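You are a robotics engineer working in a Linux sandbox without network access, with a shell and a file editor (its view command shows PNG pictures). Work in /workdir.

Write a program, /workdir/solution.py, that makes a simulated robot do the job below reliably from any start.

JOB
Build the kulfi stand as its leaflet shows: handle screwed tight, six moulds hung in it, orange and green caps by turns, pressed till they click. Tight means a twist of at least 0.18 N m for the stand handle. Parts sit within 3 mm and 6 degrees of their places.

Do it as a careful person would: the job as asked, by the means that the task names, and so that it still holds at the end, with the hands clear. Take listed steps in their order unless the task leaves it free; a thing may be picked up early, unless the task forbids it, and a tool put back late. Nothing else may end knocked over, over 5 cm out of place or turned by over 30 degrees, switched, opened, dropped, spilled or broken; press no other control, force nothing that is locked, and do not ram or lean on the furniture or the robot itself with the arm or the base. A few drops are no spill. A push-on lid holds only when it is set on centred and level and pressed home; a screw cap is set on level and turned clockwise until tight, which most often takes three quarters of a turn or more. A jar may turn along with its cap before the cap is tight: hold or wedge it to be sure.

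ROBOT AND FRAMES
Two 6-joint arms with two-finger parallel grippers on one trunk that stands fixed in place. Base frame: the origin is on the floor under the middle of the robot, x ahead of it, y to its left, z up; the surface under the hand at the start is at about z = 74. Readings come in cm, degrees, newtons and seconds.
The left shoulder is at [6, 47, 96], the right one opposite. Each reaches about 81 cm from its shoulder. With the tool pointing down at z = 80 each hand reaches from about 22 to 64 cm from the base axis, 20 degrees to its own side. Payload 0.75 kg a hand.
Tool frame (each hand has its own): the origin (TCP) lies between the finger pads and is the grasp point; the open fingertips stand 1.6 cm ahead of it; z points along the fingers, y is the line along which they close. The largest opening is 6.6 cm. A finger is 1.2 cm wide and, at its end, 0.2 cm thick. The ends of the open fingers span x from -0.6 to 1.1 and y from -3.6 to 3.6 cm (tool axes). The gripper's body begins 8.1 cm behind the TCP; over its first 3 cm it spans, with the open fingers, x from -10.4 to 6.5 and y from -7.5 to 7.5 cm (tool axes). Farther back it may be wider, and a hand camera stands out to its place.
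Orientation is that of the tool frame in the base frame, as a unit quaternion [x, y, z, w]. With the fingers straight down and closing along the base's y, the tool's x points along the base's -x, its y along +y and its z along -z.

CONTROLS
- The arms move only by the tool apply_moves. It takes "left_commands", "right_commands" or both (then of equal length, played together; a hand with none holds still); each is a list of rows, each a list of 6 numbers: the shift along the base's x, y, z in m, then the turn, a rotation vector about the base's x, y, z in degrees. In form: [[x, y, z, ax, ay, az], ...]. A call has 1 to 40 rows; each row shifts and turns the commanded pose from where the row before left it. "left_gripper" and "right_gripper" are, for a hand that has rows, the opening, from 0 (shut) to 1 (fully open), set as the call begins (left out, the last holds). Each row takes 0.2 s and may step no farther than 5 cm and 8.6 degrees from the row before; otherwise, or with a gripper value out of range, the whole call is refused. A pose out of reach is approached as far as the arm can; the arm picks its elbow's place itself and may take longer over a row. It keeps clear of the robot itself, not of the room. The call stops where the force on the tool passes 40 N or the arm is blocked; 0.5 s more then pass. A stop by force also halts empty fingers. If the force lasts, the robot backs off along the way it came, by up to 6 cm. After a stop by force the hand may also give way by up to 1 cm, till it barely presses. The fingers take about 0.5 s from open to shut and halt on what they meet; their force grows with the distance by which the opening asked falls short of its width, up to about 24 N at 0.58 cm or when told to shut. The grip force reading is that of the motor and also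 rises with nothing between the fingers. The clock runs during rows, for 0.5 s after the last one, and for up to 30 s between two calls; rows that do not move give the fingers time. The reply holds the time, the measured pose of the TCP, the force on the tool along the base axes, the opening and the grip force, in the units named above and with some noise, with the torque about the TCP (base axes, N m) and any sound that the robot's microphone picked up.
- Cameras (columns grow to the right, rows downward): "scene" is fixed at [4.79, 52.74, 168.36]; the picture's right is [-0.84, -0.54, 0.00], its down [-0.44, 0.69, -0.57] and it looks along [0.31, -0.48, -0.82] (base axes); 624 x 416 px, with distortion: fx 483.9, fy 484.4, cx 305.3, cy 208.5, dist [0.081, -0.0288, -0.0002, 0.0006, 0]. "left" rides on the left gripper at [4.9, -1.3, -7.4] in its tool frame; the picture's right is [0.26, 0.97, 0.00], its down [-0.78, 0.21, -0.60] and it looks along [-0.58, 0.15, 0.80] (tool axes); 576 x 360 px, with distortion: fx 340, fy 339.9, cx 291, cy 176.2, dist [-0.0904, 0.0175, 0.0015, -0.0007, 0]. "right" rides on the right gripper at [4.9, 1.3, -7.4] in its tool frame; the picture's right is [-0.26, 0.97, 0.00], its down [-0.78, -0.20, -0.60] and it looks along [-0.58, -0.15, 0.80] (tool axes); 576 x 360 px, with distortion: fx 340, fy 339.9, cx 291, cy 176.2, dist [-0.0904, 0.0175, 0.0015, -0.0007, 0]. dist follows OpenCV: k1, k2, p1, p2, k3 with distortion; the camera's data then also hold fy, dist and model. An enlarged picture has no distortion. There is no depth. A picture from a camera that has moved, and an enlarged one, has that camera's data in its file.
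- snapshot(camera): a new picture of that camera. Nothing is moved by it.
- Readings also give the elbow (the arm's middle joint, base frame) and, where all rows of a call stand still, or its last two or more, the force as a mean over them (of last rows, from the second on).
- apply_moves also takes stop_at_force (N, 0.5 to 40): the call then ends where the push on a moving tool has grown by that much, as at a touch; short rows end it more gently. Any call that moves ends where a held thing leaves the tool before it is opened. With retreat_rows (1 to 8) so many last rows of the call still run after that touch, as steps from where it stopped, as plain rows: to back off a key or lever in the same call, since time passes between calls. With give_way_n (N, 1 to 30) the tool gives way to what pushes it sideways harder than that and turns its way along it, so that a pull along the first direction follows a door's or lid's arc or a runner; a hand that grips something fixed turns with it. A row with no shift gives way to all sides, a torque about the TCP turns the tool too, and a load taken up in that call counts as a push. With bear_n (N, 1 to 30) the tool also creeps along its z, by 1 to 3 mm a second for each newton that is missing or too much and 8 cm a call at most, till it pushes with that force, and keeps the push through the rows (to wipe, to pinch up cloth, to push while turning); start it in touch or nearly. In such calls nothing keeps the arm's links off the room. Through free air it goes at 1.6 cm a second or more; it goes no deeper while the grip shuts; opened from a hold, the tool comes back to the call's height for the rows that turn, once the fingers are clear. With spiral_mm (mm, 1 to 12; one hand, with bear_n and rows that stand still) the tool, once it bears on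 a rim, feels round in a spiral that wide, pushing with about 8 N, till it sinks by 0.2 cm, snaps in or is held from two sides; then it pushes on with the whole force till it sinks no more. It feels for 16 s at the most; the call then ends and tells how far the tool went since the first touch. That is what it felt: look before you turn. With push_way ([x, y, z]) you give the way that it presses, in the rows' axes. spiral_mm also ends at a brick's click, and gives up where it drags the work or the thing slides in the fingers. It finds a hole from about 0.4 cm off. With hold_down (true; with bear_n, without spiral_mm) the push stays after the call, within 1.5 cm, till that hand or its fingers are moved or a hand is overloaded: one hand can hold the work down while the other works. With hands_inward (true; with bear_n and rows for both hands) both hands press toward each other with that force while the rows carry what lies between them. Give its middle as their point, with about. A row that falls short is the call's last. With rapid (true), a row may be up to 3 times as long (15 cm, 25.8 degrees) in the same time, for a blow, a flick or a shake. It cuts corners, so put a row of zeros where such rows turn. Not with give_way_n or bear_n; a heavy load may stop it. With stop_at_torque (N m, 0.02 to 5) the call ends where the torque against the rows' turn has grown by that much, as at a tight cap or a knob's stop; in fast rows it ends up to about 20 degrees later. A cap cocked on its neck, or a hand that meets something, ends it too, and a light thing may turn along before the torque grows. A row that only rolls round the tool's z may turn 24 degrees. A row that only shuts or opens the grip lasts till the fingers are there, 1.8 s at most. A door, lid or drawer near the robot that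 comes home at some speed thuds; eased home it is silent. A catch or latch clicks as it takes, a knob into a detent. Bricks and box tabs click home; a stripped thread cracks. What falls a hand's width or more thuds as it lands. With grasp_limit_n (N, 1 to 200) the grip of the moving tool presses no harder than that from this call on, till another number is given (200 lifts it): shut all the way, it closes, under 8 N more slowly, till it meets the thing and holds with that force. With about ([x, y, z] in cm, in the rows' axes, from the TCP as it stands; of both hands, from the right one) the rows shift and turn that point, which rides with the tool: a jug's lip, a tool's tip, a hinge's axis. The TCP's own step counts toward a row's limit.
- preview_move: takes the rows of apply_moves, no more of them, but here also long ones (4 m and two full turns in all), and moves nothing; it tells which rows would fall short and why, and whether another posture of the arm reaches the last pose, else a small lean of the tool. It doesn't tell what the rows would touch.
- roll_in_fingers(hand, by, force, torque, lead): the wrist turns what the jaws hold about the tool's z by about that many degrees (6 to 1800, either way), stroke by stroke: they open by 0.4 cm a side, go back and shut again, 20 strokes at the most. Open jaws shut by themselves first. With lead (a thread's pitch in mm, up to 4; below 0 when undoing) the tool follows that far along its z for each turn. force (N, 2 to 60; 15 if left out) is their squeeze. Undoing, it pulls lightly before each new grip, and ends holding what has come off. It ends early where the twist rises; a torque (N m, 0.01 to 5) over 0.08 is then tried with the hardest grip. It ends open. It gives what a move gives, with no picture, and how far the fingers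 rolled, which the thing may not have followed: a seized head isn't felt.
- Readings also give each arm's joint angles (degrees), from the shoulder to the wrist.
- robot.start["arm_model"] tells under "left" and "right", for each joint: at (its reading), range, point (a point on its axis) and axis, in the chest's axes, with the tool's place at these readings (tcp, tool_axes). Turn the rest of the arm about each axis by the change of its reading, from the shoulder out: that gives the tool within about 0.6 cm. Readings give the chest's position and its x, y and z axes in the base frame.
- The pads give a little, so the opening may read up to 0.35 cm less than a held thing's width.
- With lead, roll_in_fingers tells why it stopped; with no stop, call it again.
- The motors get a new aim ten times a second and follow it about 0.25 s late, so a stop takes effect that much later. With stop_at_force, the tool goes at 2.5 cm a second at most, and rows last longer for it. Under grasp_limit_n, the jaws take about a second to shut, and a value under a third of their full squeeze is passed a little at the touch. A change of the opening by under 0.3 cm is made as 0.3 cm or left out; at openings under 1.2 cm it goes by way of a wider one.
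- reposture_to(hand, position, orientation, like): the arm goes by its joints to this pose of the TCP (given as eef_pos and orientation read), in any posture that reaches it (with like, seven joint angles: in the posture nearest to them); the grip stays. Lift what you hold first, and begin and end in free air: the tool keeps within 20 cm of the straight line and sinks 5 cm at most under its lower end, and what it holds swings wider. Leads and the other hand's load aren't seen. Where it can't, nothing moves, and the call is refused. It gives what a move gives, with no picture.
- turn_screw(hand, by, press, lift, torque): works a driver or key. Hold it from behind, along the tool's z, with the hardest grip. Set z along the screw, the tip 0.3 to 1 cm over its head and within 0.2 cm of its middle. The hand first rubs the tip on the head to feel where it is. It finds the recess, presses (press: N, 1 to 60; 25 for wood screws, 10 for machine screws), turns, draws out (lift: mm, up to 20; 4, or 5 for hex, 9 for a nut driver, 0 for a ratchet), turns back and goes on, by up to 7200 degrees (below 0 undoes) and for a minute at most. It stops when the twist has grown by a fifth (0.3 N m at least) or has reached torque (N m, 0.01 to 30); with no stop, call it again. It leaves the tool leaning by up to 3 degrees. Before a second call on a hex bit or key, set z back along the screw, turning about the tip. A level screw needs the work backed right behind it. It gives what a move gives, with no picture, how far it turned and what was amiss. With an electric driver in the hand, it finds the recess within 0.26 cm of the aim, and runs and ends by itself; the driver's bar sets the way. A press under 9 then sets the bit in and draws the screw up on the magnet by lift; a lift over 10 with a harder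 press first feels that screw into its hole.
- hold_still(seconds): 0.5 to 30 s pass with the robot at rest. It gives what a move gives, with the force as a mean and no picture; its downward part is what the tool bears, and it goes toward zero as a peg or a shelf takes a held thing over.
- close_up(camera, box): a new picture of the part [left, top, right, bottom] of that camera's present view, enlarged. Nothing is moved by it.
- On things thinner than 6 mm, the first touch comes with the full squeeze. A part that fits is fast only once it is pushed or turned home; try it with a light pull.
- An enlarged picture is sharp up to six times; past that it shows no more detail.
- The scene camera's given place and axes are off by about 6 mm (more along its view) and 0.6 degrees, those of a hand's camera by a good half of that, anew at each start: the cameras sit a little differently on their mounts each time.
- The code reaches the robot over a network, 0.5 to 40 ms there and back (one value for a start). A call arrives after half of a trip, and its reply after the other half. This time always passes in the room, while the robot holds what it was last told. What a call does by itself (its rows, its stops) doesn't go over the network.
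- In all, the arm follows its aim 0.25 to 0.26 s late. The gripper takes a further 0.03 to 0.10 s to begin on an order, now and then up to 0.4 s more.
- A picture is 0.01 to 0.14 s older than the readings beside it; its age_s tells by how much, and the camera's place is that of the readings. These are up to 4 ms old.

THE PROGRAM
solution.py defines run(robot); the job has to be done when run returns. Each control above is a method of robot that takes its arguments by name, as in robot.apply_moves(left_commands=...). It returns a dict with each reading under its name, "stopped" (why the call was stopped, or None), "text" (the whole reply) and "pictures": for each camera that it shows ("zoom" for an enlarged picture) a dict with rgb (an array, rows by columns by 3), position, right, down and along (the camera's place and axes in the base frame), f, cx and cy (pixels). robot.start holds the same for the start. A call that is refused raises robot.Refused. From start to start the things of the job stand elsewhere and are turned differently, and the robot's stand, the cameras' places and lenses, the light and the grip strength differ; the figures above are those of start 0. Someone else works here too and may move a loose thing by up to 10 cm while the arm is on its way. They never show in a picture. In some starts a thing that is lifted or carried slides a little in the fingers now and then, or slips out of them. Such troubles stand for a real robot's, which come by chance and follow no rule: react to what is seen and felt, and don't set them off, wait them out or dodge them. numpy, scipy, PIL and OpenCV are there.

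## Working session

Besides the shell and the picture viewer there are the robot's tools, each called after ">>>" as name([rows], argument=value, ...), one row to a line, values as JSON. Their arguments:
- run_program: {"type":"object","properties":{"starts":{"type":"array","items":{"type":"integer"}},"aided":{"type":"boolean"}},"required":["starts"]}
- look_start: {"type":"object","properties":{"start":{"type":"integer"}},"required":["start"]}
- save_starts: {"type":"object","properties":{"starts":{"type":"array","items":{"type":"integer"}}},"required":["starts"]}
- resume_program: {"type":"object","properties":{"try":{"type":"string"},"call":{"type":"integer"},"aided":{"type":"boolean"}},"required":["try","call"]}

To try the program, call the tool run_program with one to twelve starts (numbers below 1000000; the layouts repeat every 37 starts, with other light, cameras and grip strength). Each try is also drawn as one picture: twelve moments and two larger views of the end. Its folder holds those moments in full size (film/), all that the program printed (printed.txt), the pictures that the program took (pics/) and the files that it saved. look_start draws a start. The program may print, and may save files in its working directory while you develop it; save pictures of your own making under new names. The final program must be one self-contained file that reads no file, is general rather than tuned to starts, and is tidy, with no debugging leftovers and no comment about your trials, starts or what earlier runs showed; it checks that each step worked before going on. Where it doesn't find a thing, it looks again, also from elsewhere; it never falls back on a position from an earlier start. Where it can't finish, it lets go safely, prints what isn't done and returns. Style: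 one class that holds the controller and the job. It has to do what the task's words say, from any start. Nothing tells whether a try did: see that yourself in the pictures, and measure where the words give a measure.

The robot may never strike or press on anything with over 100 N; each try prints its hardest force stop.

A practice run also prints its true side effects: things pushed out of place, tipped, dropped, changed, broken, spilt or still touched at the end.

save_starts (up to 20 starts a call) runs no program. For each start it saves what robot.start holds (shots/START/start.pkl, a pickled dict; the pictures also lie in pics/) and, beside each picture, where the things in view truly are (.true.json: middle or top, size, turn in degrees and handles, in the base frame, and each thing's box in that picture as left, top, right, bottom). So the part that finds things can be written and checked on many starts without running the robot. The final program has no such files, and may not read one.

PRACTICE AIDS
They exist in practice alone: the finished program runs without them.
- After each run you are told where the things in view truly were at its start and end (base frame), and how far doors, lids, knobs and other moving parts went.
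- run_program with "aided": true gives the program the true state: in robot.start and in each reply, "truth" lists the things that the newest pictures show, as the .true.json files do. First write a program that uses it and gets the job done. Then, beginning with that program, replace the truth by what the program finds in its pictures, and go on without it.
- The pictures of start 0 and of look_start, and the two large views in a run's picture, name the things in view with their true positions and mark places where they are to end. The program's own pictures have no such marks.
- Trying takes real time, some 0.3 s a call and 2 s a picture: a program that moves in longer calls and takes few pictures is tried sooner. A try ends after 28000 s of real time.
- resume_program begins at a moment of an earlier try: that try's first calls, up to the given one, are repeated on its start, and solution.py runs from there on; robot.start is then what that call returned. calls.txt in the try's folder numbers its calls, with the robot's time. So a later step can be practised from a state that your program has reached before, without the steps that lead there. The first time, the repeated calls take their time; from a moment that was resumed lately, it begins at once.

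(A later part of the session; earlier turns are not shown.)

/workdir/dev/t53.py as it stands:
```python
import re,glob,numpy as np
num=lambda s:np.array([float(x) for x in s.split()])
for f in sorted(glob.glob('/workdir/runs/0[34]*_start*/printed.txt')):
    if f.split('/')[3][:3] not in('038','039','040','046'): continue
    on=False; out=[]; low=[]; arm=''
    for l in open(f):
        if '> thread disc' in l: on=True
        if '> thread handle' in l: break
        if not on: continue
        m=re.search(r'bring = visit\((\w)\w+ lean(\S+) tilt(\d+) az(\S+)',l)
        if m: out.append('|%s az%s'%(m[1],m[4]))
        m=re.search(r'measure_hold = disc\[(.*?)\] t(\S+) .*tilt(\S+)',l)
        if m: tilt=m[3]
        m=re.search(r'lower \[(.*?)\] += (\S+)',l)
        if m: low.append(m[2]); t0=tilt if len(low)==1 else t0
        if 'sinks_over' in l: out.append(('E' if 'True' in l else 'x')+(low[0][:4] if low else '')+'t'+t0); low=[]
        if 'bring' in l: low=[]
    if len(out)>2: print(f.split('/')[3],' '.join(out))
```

>>> run_program(starts=[132,133,134,135,136,137,138,139], aided=true)

```text
start 132: the program ran to its end; ended at 1926 s after 1693 calls; force stops 0; side effects: none; picture: runs/048_start132/film.png
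truly, at the start (base frame, cm): kulfi stand foot middle [50.5, -0.3, 79.1], turned -53.0 degrees; black sleeve middle [39.3, 32.7, 77.7], turned -76.0 degrees; holed disc middle [63.9, -34.7, 75.8], turned -165.0 degrees; kulfi mould middle [51.1, 40.3, 76.0], turned 177.0 degrees; kulfi mould middle [57.3, 40.0, 78.3], turned -165.0 degrees; kulfi mould middle [68.4, 36.2, 79.1], turned -70.0 degrees; kulfi mould middle [52.0, 22.0, 79.5], turned 90.0 degrees; kulfi mould middle [60.0, 22.0, 79.5], turned 90.0 degrees; kulfi mould middle [68.0, 22.0, 79.5], turned 90.0 degrees; stand handle middle [40.4, 18.8, 76.1], turned 75.0 degrees; orange cap middle [39.5, -23.5, 75.6], turned -96.0 degrees; green cap middle [42.1, -37.8, 75.6], turned 90.0 degrees; orange cap middle [39.0, -30.5, 75.6], turned 84.0 degrees; green cap middle [50.5, -16.2, 75.3], turned 48.0 degrees; orange cap middle [49.2, -30.0, 75.6], turned 90.0 degrees; green cap middle [49.3, -37.8, 75.6], turned 90.0 degrees
truly, at the end (base frame, cm): kulfi stand foot middle [43.3, -9.0, 79.1], turned -52.0 degrees; holed disc middle [43.2, -8.9, 82.0], turned -144.0 degrees; kulfi mould middle [42.6, -2.7, 80.1], turned 64.0 degrees; kulfi mould middle [43.9, -15.1, 80.1], turned -79.0 degrees; kulfi mould middle [38.3, -12.7, 80.1], turned -55.0 degrees; kulfi mould middle [49.0, -11.4, 80.1], turned 129.0 degrees; kulfi mould middle [37.5, -6.4, 80.1], turned 88.0 degrees; kulfi mould middle [48.3, -5.3, 80.1], turned 54.0 degrees; stand handle middle [43.3, -9.0, 87.2], turned 76.0 degrees; orange cap middle [43.9, -15.1, 84.0], turned -138.0 degrees; green cap middle [49.0, -11.4, 84.0], turned -92.0 degrees; orange cap middle [48.3, -5.3, 84.0], turned -40.0 degrees; green cap middle [42.6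, -2.7, 84.0], turned 43.0 degrees; orange cap middle [37.5, -6.4, 84.0], turned 53.0 degrees; green cap middle [38.3, -12.7, 84.0], turned 149.0 degrees; red tiffin tin middle [42.9, 55.2, 76.3], turned -90.0 degrees

start 133: the program ran to its end; ended at 1260 s after 1096 calls; force stops 0; side effects: none; picture: runs/048_start133/film.png
truly, at the start (base frame, cm): kulfi stand foot middle [51.0, -0.5, 79.1], turned 21.0 degrees; black sleeve middle [44.5, 42.3, 77.7], turned -26.0 degrees; holed disc middle [54.5, -25.3, 75.8], turned -89.0 degrees; kulfi mould middle [42.0, 35.0, 79.5], turned 90.0 degrees; kulfi mould middle [50.0, 35.0, 79.5], turned 90.0 degrees; kulfi mould middle [58.0, 35.0, 79.5], turned 90.0 degrees; kulfi mould middle [42.0, 27.0, 79.5], turned 90.0 degrees; kulfi mould middle [43.8, 17.5, 78.3], turned 102.0 degrees; kulfi mould middle [57.8, 20.3, 79.1], turned -39.0 degrees; stand handle middle [27.2, 30.6, 75.7], turned -130.0 degrees; orange cap middle [29.0, -17.3, 75.4], turned -34.0 degrees; green cap middle [30.6, -32.7, 75.6], turned 75.0 degrees; orange cap middle [29.2, -25.2, 75.4], turned -86.0 degrees; green cap middle [40.8, -17.8, 75.6], turned 91.0 degrees; orange cap middle [41.0, -25.6, 75.6], turned 91.0 degrees; green cap middle [38.1, -34.7, 75.6], turned -161.0 degrees
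truly, at the end (base frame, cm): kulfi stand foot middle [34.0, -0.3, 79.1], turned 40.0 degrees; holed disc middle [34.0, -0.2, 82.0], turned -45.0 degrees; kulfi mould middle [35.6, 5.8, 80.1], turned 40.0 degrees; kulfi mould middle [38.4, -4.5, 80.1], turned -144.0 degrees; kulfi mould middle [29.7, 4.2, 80.1], turned 61.0 degrees; kulfi mould middle [32.5, -6.3, 80.1], turned -60.0 degrees; kulfi mould middle [28.0, -1.8, 80.1], turned 123.0 degrees; kulfi mould middle [40.0, 1.4, 80.1], turned 87.0 degrees; stand handle middle [34.0, -0.3, 87.2], turned 46.0 degrees; orange cap middle [40.0, 1.4, 84.0], turned -96.0 degrees; green cap middle [38.4, -4.5, 84.0], turned 9.0 degrees; orange cap middle [32.5, -6.3, 84.0], turned 176.0 degrees; green cap middle [35.6, 5.8, 84.0], turned 89.0 degrees; orange cap middle [29.7, 4.2, 84.0], turned 16.0 degrees; green cap middle [28.0, -1.8, 84.0], turned -136.0 degrees; tiffin lid middle [38.0, 49.8, 75.4], turned 90.0 degrees

start 134: the program ran to its end; ended at 1162 s after 1004 calls; force stops 0; side effects: none; picture: runs/048_start134/film.png
truly, at the start (base frame, cm): kulfi stand foot middle [48.4, -7.6, 79.1], turned 15.0 degrees; black sleeve middle [39.2, 17.0, 77.7], turned 156.0 degrees; holed disc middle [58.9, -33.1, 75.8], turned -86.0 degrees; kulfi mould middle [47.0, 25.0, 79.5], turned 90.0 degrees; kulfi mould middle [55.0, 25.0, 79.5], turned 90.0 degrees; kulfi mould middle [63.0, 25.0, 79.5], turned 90.0 degrees; kulfi mould middle [48.7, 7.1, 78.3], turned -46.0 degrees; kulfi mould middle [55.0, 17.0, 79.5], turned 90.0 degrees; kulfi mould middle [58.8, 7.4, 78.3], turned 118.0 degrees; stand handle middle [33.3, 9.9, 75.8], turned 180.0 degrees; orange cap middle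 [34.7, -23.4, 75.5], turned 139.0 degrees; green cap middle [33.9, -42.8, 75.4], turned -153.0 degrees; orange cap middle [38.3, -34.4, 75.6], turned 94.0 degrees; green cap middle [44.9, -24.3, 75.6], turned -94.0 degrees; orange cap middle [45.5, -33.9, 75.6], turned 94.0 degrees; green cap middle [44.1, -40.7, 75.6], turned 14.0 degrees
truly, at the end (base frame, cm): kulfi stand foot middle [38.7, -4.4, 79.1], turned -105.0 degrees; holed disc middle [38.6, -4.4, 82.0], turned 173.0 degrees; kulfi mould middle [35.0, -9.3, 80.1], turned -144.0 degrees; kulfi mould middle [36.2, 1.3, 80.1], turned 50.0 degrees; kulfi mould middle [32.5, -3.6, 80.1], turned 67.0 degrees; kulfi mould middle [41.1, -10.0, 80.1], turned 35.0 degrees; kulfi mould middle [44.8, -5.1, 80.1], turned 80.0 degrees; kulfi mould middle [42.4, 0.6, 80.1], turned 59.0 degrees; stand handle middle [38.7, -4.4, 87.2], turned -78.0 degrees; orange cap middle [36.2, 1.3, 84.0], turned 101.0 degrees; green cap middle [32.5, -3.6, 84.0], turned 17.0 degrees; orange cap middle [35.0, -9.3, 84.0], turned -26.0 degrees; green cap middle [41.1, -10.0, 84.0], turned -131.0 degrees; orange cap middle [44.8, -5.1, 84.0], turned -129.0 degrees; green cap middle [42.4, 0.6, 84.0], turned -138.0 degrees; red tiffin tin middle [37.9, 50.2, 76.3], turned -90.0 degrees

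start 135: the program ran to its end; ended at 1304 s after 1121 calls; force stops 0; side effects: none; picture: runs/048_start135/film.png
truly, at the start (base frame, cm): kulfi stand foot middle [55.3, -2.5, 79.1], turned -66.0 degrees; black sleeve middle [58.7, 14.6, 77.7], turned -172.0 degrees; holed disc middle [60.0, -23.9, 75.8], turned 178.0 degrees; kulfi mould middle [47.0, 30.0, 79.5], turned 90.0 degrees; kulfi mould middle [55.0, 30.0, 79.5], turned 90.0 degrees; kulfi mould middle [63.0, 30.0, 79.5], turned 90.0 degrees; kulfi mould middle [49.3, 12.5, 78.3], turned -25.0 degrees; kulfi mould middle [55.0, 22.0, 79.5], turned 90.0 degrees; kulfi mould middle [68.4, 12.3, 78.3], turned 113.0 degrees; stand handle middle [40.8, 25.0, 76.1], turned -26.0 degrees; orange cap middle [32.9, -22.6, 75.4], turned -56.0 degrees; green cap middle [34.6, -41.4, 75.3], turned 124.0 degrees; orange cap middle [34.4, -31.6, 75.6], turned -2.0 degrees; green cap middle [45.7, -17.4, 75.6], turned 106.0 degrees; orange cap middle [45.1, -29.4, 75.6], turned 92.0 degrees; green cap middle [45.3, -37.2, 75.6], turned 92.0 degrees
truly, at the end (base frame, cm): kulfi stand foot middle [38.7, -3.7, 79.1], turned -72.0 degrees; holed disc middle [38.7, -3.7, 82.0], turned -153.0 degrees; kulfi mould middle [39.0, 2.6, 80.1], turned 48.0 degrees; kulfi mould middle [38.4, -9.9, 80.1], turned 173.0 degrees; kulfi mould middle [33.5, -0.3, 80.1], turned 81.0 degrees; kulfi mould middle [43.9, -7.0, 80.1], turned 38.0 degrees; kulfi mould middle [33.1, -6.4, 80.1], turned 93.0 degrees; kulfi mould middle [44.3, -0.9, 80.1], turned -1.0 degrees; stand handle middle [38.7, -3.7, 87.2], turned 61.0 degrees; orange cap middle [39.0, 2.6, 84.0], turned -150.0 degrees; green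 cap middle [44.3, -0.9, 84.0], turned -64.0 degrees; orange cap middle [33.1, -6.4, 84.0], turned 3.0 degrees; green cap middle [38.4, -9.9, 84.0], turned 130.0 degrees; orange cap middle [43.9, -7.0, 84.0], turned 3.0 degrees; green cap middle [33.5, -0.3, 84.0], turned 84.0 degrees; red tiffin tin middle [37.9, 55.2, 76.3], turned -90.0 degrees

start 136: the program ran to its end; ended at 1273 s after 1066 calls; force stops 0; side effects: none; picture: runs/048_start136/film.png
truly, at the start (base frame, cm): kulfi stand foot middle [46.3, -6.8, 79.1], turned 167.0 degrees; black sleeve middle [35.4, 28.9, 77.7], turned -20.0 degrees; holed disc middle [58.0, -38.0, 75.8], turned -2.0 degrees; kulfi mould middle [41.5, 21.9, 76.5], turned 39.0 degrees; kulfi mould middle [51.7, 31.4, 79.1], turned -76.0 degrees; kulfi mould middle [62.6, 24.5, 79.5], turned 93.0 degrees; kulfi mould middle [39.9, 14.0, 79.1], turned 18.0 degrees; kulfi mould middle [55.0, 16.1, 79.5], turned 93.0 degrees; kulfi mould middle [63.0, 16.5, 79.5], turned 93.0 degrees; stand handle middle [32.2, 11.3, 75.7], turned 124.0 degrees; orange cap middle [36.7, -25.5, 75.6], turned 146.0 degrees; green cap middle [37.3, -42.8, 75.6], turned 90.0 degrees; orange cap middle [37.3, -35.0, 75.6], turned 90.0 degrees; green cap middle [47.1, -21.1, 75.3], turned -155.0 degrees; orange cap middle [44.5, -35.0, 75.6], turned 90.0 degrees; green cap middle [44.7, -45.1, 75.6], turned 169.0 degrees
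truly, at the end (base frame, cm): kulfi stand foot middle [38.7, -4.5, 79.1], turned 165.0 degrees; holed disc middle [38.7, -4.6, 82.0], turned 29.0 degrees; kulfi mould middle [38.9, 1.7, 80.1], turned 68.0 degrees; kulfi mould middle [33.3, -7.7, 80.1], turned -87.0 degrees; kulfi mould middle [44.0, -7.8, 80.1], turned -64.0 degrees; kulfi mould middle [38.6, -10.8, 80.1], turned 53.0 degrees; kulfi mould middle [33.4, -1.3, 80.1], turned 35.0 degrees; kulfi mould middle [44.1, -1.5, 80.1], turned 56.0 degrees; stand handle middle [38.7, -4.5, 87.2], turned 161.0 degrees; orange cap middle [44.0, -7.8, 84.0], turned -131.0 degrees; green cap middle [33.4, -1.3, 84.0], turned -100.0 degrees; orange cap middle [33.3, -7.7, 84.0], turned 131.0 degrees; green cap middle [38.6, -10.8, 84.0], turned -158.0 degrees; orange cap middle [38.9, 1.7, 84.0], turned -9.0 degrees; green cap middle [44.1, -1.5, 84.0], turned 19.0 degrees; red tiffin tin middle [37.9, 50.2, 76.3], turned -90.0 degrees

start 137: the program ran to its end; ended at 1243 s after 1073 calls; force stops 0; side effects: none; picture: runs/048_start137/film.png
truly, at the start (base frame, cm): kulfi stand foot middle [43.8, 1.4, 79.1], turned 27.0 degrees; black sleeve middle [33.0, 30.9, 77.7], turned -138.0 degrees; holed disc middle [59.8, -29.7, 75.8], turned 98.0 degrees; kulfi mould middle [44.6, 33.8, 79.5], turned 88.0 degrees; kulfi mould middle [51.8, 39.9, 79.1], turned -123.0 degrees; kulfi mould middle [60.6, 33.4, 79.5], turned 88.0 degrees; kulfi mould middle [46.5, 17.7, 79.1], turned 72.0 degrees; kulfi mould middle [52.3, 25.6, 79.5], turned 88.0 degrees; kulfi mould middle [54.7, 18.4, 79.1], turned 175.0 degrees; stand handle middle [33.3, 18.1, 76.1], turned 0.0 degrees; orange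 cap middle [27.2, -17.2, 75.3], turned 158.0 degrees; green cap middle [30.2, -35.2, 75.6], turned 169.0 degrees; orange cap middle [32.3, -25.0, 75.6], turned 90.0 degrees; green cap middle [39.8, -15.0, 75.6], turned 6.0 degrees; orange cap middle [39.5, -25.0, 75.6], turned 90.0 degrees; green cap middle [42.9, -33.9, 75.6], turned 114.0 degrees
truly, at the end (base frame, cm): kulfi stand foot middle [33.4, 0.3, 79.1], turned 24.0 degrees; holed disc middle [33.3, 0.3, 82.0], turned 141.0 degrees; kulfi mould middle [32.4, -5.7, 80.1], turned -71.0 degrees; kulfi mould middle [38.2, -3.5, 80.1], turned 0.0 degrees; kulfi mould middle [39.1, 2.5, 80.1], turned 160.0 degrees; kulfi mould middle [28.6, 4.2, 80.1], turned 28.0 degrees; kulfi mould middle [27.5, -1.8, 80.1], turned 83.0 degrees; kulfi mould middle [34.4, 6.5, 80.1], turned 4.0 degrees; stand handle middle [33.4, 0.3, 87.2], turned 55.0 degrees; orange cap middle [34.4, 6.5, 84.0], turned 42.0 degrees; green cap middle [39.1, 2.5, 84.0], turned 68.0 degrees; orange cap middle [38.2, -3.5, 84.0], turned 174.0 degrees; green cap middle [28.6, 4.2, 84.0], turned -79.0 degrees; orange cap middle [27.5, -1.8, 84.0], turned -106.0 degrees; green cap middle [32.4, -5.7, 84.0], turned -167.0 degrees

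start 138: the program ran to its end; ended at 2215 s after 1602 calls; force stops 0; side effects: none; picture: runs/048_start138/film.png
truly, at the start (base frame, cm): kulfi stand foot middle [58.2, 9.8, 79.1], turned 35.0 degrees; black sleeve middle [68.9, 49.8, 76.9], turned 80.0 degrees; holed disc middle [58.0, -20.0, 75.8], turned -90.0 degrees; kulfi mould middle [45.8, 39.7, 79.5], turned 90.0 degrees; kulfi mould middle [53.8, 39.7, 79.5], turned 90.0 degrees; kulfi mould middle [70.1, 40.9, 76.0], turned -98.0 degrees; kulfi mould middle [50.1, 24.8, 79.1], turned -166.0 degrees; kulfi mould middle [53.8, 31.7, 79.5], turned 90.0 degrees; kulfi mould middle [62.3, 25.4, 79.1], turned 135.0 degrees; stand handle middle [40.0, 22.0, 75.7], turned -33.0 degrees; orange cap middle [37.1, -6.8, 75.4], turned 114.0 degrees; green cap middle [34.6, -30.3, 75.6], turned 114.0 degrees; orange cap middle [32.0, -16.0, 75.3], turned 57.0 degrees; green cap middle [50.6, -6.7, 75.4], turned 85.0 degrees; orange cap middle [44.5, -20.0, 75.6], turned 90.0 degrees; green cap middle [44.5, -27.8, 75.6], turned 90.0 degrees
truly, at the end (base frame, cm): kulfi stand foot middle [45.0, 10.4, 79.1], turned 62.0 degrees; holed disc middle [45.0, 10.4, 82.0], turned -93.0 degrees; kulfi mould middle [44.6, 4.3, 80.1], turned 35.0 degrees; kulfi mould middle [50.2, 7.0, 80.1], turned -141.0 degrees; kulfi mould middle [39.9, 13.8, 80.1], turned 166.0 degrees; kulfi mould middle [45.3, 16.7, 80.1], turned -163.0 degrees; kulfi mould middle [39.5, 7.6, 80.1], turned -64.0 degrees; kulfi mould middle [50.6, 13.1, 80.1], turned 51.0 degrees; stand handle middle [45.0, 10.4, 87.2], turned 171.0 degrees; orange cap middle [45.3, 16.7, 84.0], turned 108.0 degrees; green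 cap middle [44.6, 4.3, 84.0], turned -10.0 degrees; orange cap middle [39.5, 7.6, 84.0], turned -97.0 degrees; green cap middle [39.9, 13.8, 84.0], turned 55.0 degrees; orange cap middle [50.2, 7.0, 84.0], turned 179.0 degrees; green cap middle [50.6, 13.1, 84.0], turned 76.0 degrees; tiffin lid middle [43.0, 54.8, 75.4], turned 90.0 degrees

start 139: the program ran to its end; ended at 1591 s after 1380 calls; force stops 0; side effects: none; picture: runs/048_start139/film.png
truly, at the start (base frame, cm): kulfi stand foot middle [38.7, 5.2, 79.1], turned -39.0 degrees; black sleeve middle [39.4, 24.8, 77.7], turned -173.0 degrees; holed disc middle [56.3, -17.8, 75.8], turned 3.0 degrees; kulfi mould middle [44.7, 34.7, 79.5], turned 88.0 degrees; kulfi mould middle [55.3, 40.5, 79.1], turned -146.0 degrees; kulfi mould middle [63.0, 41.0, 79.1], turned -20.0 degrees; kulfi mould middle [44.4, 26.7, 79.5], turned 88.0 degrees; kulfi mould middle [52.4, 26.3, 79.5], turned 88.0 degrees; kulfi mould middle [60.4, 26.0, 79.5], turned 88.0 degrees; stand handle middle [32.4, 30.9, 75.9], turned -163.0 degrees; orange cap middle [28.6, -12.1, 75.3], turned 89.0 degrees; green cap middle [32.3, -32.8, 75.6], turned 90.0 degrees; orange cap middle [32.3, -25.0, 75.6], turned 90.0 degrees; green cap middle [40.5, -14.7, 75.6], turned 85.0 degrees; orange cap middle [39.5, -25.0, 75.6], turned 90.0 degrees; green cap middle [41.4, -35.3, 75.6], turned -112.0 degrees
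truly, at the end (base frame, cm): kulfi stand foot middle [33.3, 1.6, 79.1], turned -50.0 degrees; holed disc middle [33.3, 1.6, 82.0], turned 40.0 degrees; kulfi mould middle [28.5, -2.3, 80.1], turned -2.0 degrees; kulfi mould middle [39.2, -0.6, 80.1], turned -106.0 degrees; kulfi mould middle [38.1, 5.5, 80.1], turned -154.0 degrees; kulfi mould middle [27.5, 3.8, 80.1], turned -75.0 degrees; kulfi mould middle [34.4, -4.5, 80.1], turned 61.0 degrees; kulfi mould middle [32.2, 7.8, 80.1], turned 27.0 degrees; stand handle middle [33.3, 1.6, 87.2], turned 31.0 degrees; orange cap middle [34.4, -4.5, 84.0], turned 69.0 degrees; green cap middle [28.5, -2.3, 84.0], turned -74.0 degrees; orange cap middle [27.5, 3.8, 84.0], turned -151.0 degrees; green cap middle [39.2, -0.6, 84.0], turned -164.0 degrees; orange cap middle [38.1, 5.5, 84.0], turned -84.0 degrees; green cap middle [32.2, 7.8, 84.0], turned -118.0 degrees; red tiffin tin middle [32.9, 60.2, 76.3], turned -90.0 degrees
```

```bash
cd /workdir; ./b 048
```

```text
132: sinks_over*20@193 slip_over*3@441 thread*2@441 grip*1@873 glide*1@1215 cap_mould*1@1499 1693 VERDICT s1 d1 h1 m6 c6 gogogo
133: sinks_over*3@221 check_seat*2@276 thread*1@276 bring*1@493 hang_mould*1@493 1096 VERDICT s1 d1 h1 m6 c6 gogogo
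134: settle_at*1@551 enters_hole*1@553 put*1@553 hang_mould*1@553 1004 VERDICT s1 d1 h1 m6 c6 ogogog
135: sinks_over*3@161 bring*1@457 hang_mould*1@457 grip*1@573 slip_over*1@922 cap_mould*1@922 1121 VERDICT s1 d1 h1 m6 c6 ogogog
136: sinks_over*2@160 glide*1@299 travel*3@301 grip*1@389 1066 VERDICT s1 d1 h1 m6 c6 ogogog
137: sinks_over*2@164 grip*1@469 1073 VERDICT s1 d1 h1 m6 c6 ogogog
138: sinks_over*9@224 plan_move*15@551 hang_mould*2@787 nudge*8@803 press_home*1@1185 1602 VERDICT s1 d1 h1 m6 c6 ogogog
139: check_seat*9@252 thread*5@252 sinks_over*2@301 measure_stand*4@510 search_stand*4@522 1380 VERDICT s1 d1 h1 m6 c6 gogogo
```

```bash
cd /workdir; W=110 ./q 048 139 225 640 | grep 'lower\|thread\|check_seat\|measure_stand = F\|search_stand\|stand fit.*s0.[0-3]\|bring\|> take\|sinks' | awk '/stand fit/{if(n++>3)next} {print}' | head -70
```

```text
[231 278s] lower [33.03 1.75 83.14] = 0.03 F [0.6 1.3 0.2]
[233 280s] lower [33.03 1.75 82.74] = 0.19 F [0.6 1.2 0.4]
[234 280s] sinks_over = True
[236 281s] lower [33.14 1.87 81.99] = 0.10 F [-0.1 -1.1 2.]
[238 282s] lower [33.14 1.87 81.04] = 0.15 F [-1.5 -3.3 2.4]
[252 297s] check_seat = False
[252 297s] thread = False
[258 303s] > thread disc
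[264 308s] check_seat = False
[264 308s] > take disc[32.95 1.88 82.26] t0.6 visit(left lean-0 tilt1 az121 c0.11 o4.0)
[286 324s] bring = visit(left lean-0 tilt0 az120 c0.11 o4.0)
[301 346s] lower [32.98 1.97 83.41] = 0.69 F [-0.3 0.7 3.1]
[301 346s] sinks_over = False
[318 363s] lower [32.96 1.9 83.49] = 0.55 F [-1.1 2.6 3.6]
[320 364s] lower [32.96 1.9 83.09] = 0.93 F [-1.4 2.9 5.9]
[320 364s] sinks_over = False
[337 381s] lower [33. 1.92 83.43] = 0.39 F [-0.3 0.9 1.2]
[339 382s] lower [33. 1.92 83.03] = 0.45 F [0.8 -1.2 2.1]
[340 382s] sinks_over = True
[342 384s] lower [33. 1.87 82.4] = 0.50 F [-1.6 3.6 2.4]
[359 408s] check_seat = False
[359 408s] thread = False
[365 414s] > thread disc
[371 419s] check_seat = False
[371 419s] > take disc[33.01 1.84 83.87] t0.4 visit(left lean-0 tilt0 az121 c0.10 o4.0)
[389 438s] bring = visit(left lean-1 tilt1 az120 c0.11 o4.0)
[403 457s] lower [32.98 1.93 83.4] = 0.31 F [1.4 -1.1 0.]
[405 458s] lower [32.98 1.93 83.] = 0.43 F [0.1 -0.1 1.4]
[406 458s] sinks_over = True
[408 459s] lower [33.01 1.82 82.36] = 0.54 F [-1.6 3.1 7.3]
[423 478s] check_seat = False
[423 478s] thread = False
[429 485s] > thread disc
[441 497s] check_seat = False
[441 497s] > take disc[33.01 1.82 83.88] t0.5 visit(left lean-0 tilt0 az121 c0.11 o4.0)
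[463 514s] bring = visit(left lean-0 tilt0 az120 c0.10 o4.0)
[477 536s] lower [32.97 1.93 83.42] = 0.01 F [0.7 -1.2 -0.9]
[479 537s] lower [32.97 1.93 83.02] = 0.26 F [0.1 0. 1.8]
[480 537s] sinks_over = True
[482 538s] lower [32.98 1.85 82.3] = 0.58 F [-1.7 2.2 10.6]
[498 558s] check_seat = False
[498 558s] thread = False
[504 565s] > thread disc
[510 570s] measure_stand = False
[522 588s] search_stand = None
[528 594s] check_seat = False
[528 594s] > take disc[32.95 1.73 83.9] t0.4 visit(left lean-0 tilt0 az120 c0.10 o4.0)
[546 610s] bring = visit(left lean0 tilt0 az120 c0.10 o4.0)
[561 630s] lower [32.94 1.96 83.41] = 0.17 F [1.5 -4.4 -0.2]
[563 631s] lower [32.94 1.96 83.01] = 0.16 F [0.7 -2.4 -0.1]
[564 631s] sinks_over = True
[566 633s] lower [32.96 1.89 82.24] = 0.66 F [-6. 7.1 5.3]
[581 652s] measure_stand = False
[593 666s] search_stand = None
[600 673s] check_seat = False
[600 673s] thread = False
[606 680s] measure_stand = False
[618 697s] search_stand = None
[624 704s] > thread disc
[630 710s] measure_stand = False
```

```bash
cd /workdir && sed -i "s/not in('038','039','040','046')/not in('047','048')/" dev/t53.py && python3 dev/t53.py; W=120 ./q 048 132 255 345 | grep -v 'look_at\|rate ' | head -40
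```

```text
047_start126 |r az-120 x1.12t1 x0.57t0 x0.65t0 x1.09t0 x0.56t0 x1.02t5 x0.43t1 x1.75t3 x1.52t2 |r az-119 E0.45t1
047_start127 |r az-136 E0.02t1 |r az-135 E0.28t0
047_start128 |r az-135 x0.67t1 E0.25t2
047_start129 |r az-120 x0.68t1 x1.14t1 x0.65t1 x0.82t6 |r az-120 E0.55t1
048_start132 |r az-135 x1.08t0 x0.75t1 x1.10t1 x0.78t1 x1.21t1 x1.19t1 x0.75t1 x0.71t1 x0.79t1 |r az-135 x0.77t0 x1.15t1 x1.20t3 x1.21t1 x1.18t1 x0.73t2 x1.19t1 x0.75t1 x1.15t1 |r az-165 |r az-135 E0.37t0
048_start133 |r az-120 x0.62t1 x0.72t10 E0.49t1 |l az120 E0.19t0
048_start137 |r az-120 x0.89t1 E0.30t5
048_start138 |r az-120 x1.10t1 x0.72t2 x0.72t0 x1.13t0 x1.14t0 x0.64t1 x1.13t1 x1.10t0 E0.37t0
048_start139 |r az-105 E0.03t1 |l az120 x0.69t1 x0.55t0 E0.39t3 |l az120 E0.31t0 |l az120 E0.01t1 |l az120 E0.17t1
[258 297s] grip = True
[261 299s] measure_hold = disc[64.53 -34.2 80.63] t0.3 s0.82 off[0.73 0.5 0.13] tilt0
[264 303s] measure_hold = disc[43.32 -8.56 92.86] t0.2 s0.90 off[0.42 0.34 0.06] tilt0
[264 303s] bring = visit(right lean-10 tilt10 az-135 c0.18 o4.0)
[271 316s] measure_hold = disc[43.34 -8.74 92.84] t0.3 s0.82 off[0.44 0.16 0.04] tilt0
[271 316s] measure_stand = True
[281 324s] lower [43.42 -8.32 83.12] = 1.08 F [-2.3 -4. 14.8]
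[281 324s] sinks_over = False
[284 326s] measure_hold = disc[43.32 -8.47 93.11] t1.3 s0.86 off[0.42 0.33 0.01] tilt1
[290 335s] measure_hold = disc[43.36 -8.61 93.11] t1.0 s0.81 off[0.46 0.19 0.01] tilt1
[290 335s] measure_stand = True
[304 345s] lower [43.41 -8.36 83.08] = 0.75 F [-2.8 -5. 4.3]
[304 345s] sinks_over = False
[307 347s] measure_hold = disc[43.15 -8.4 92.74] t0.4 s0.88 off[0.35 0.4 0.04] tilt1
[313 356s] measure_hold = disc[43.15 -8.6 92.74] t0.2 s0.80 off[0.35 0.2 0.04] tilt1
[313 356s] measure_stand = True
[323 363s] lower [43.42 -8.32 83.08] = 1.10 F [-1.8 -3. 14.3]
[323 363s] sinks_over = False
[326 366s] measure_hold = disc[43.1 -8.25 92.98] t0.5 s0.88 off[0.4 0.35 -0.02] tilt1
[332 375s] measure_hold = disc[43.11 -8.47 93.01] t0.2 s0.76 off[0.41 0.13 0.01] tilt1
[332 375s] measure_stand = True
```

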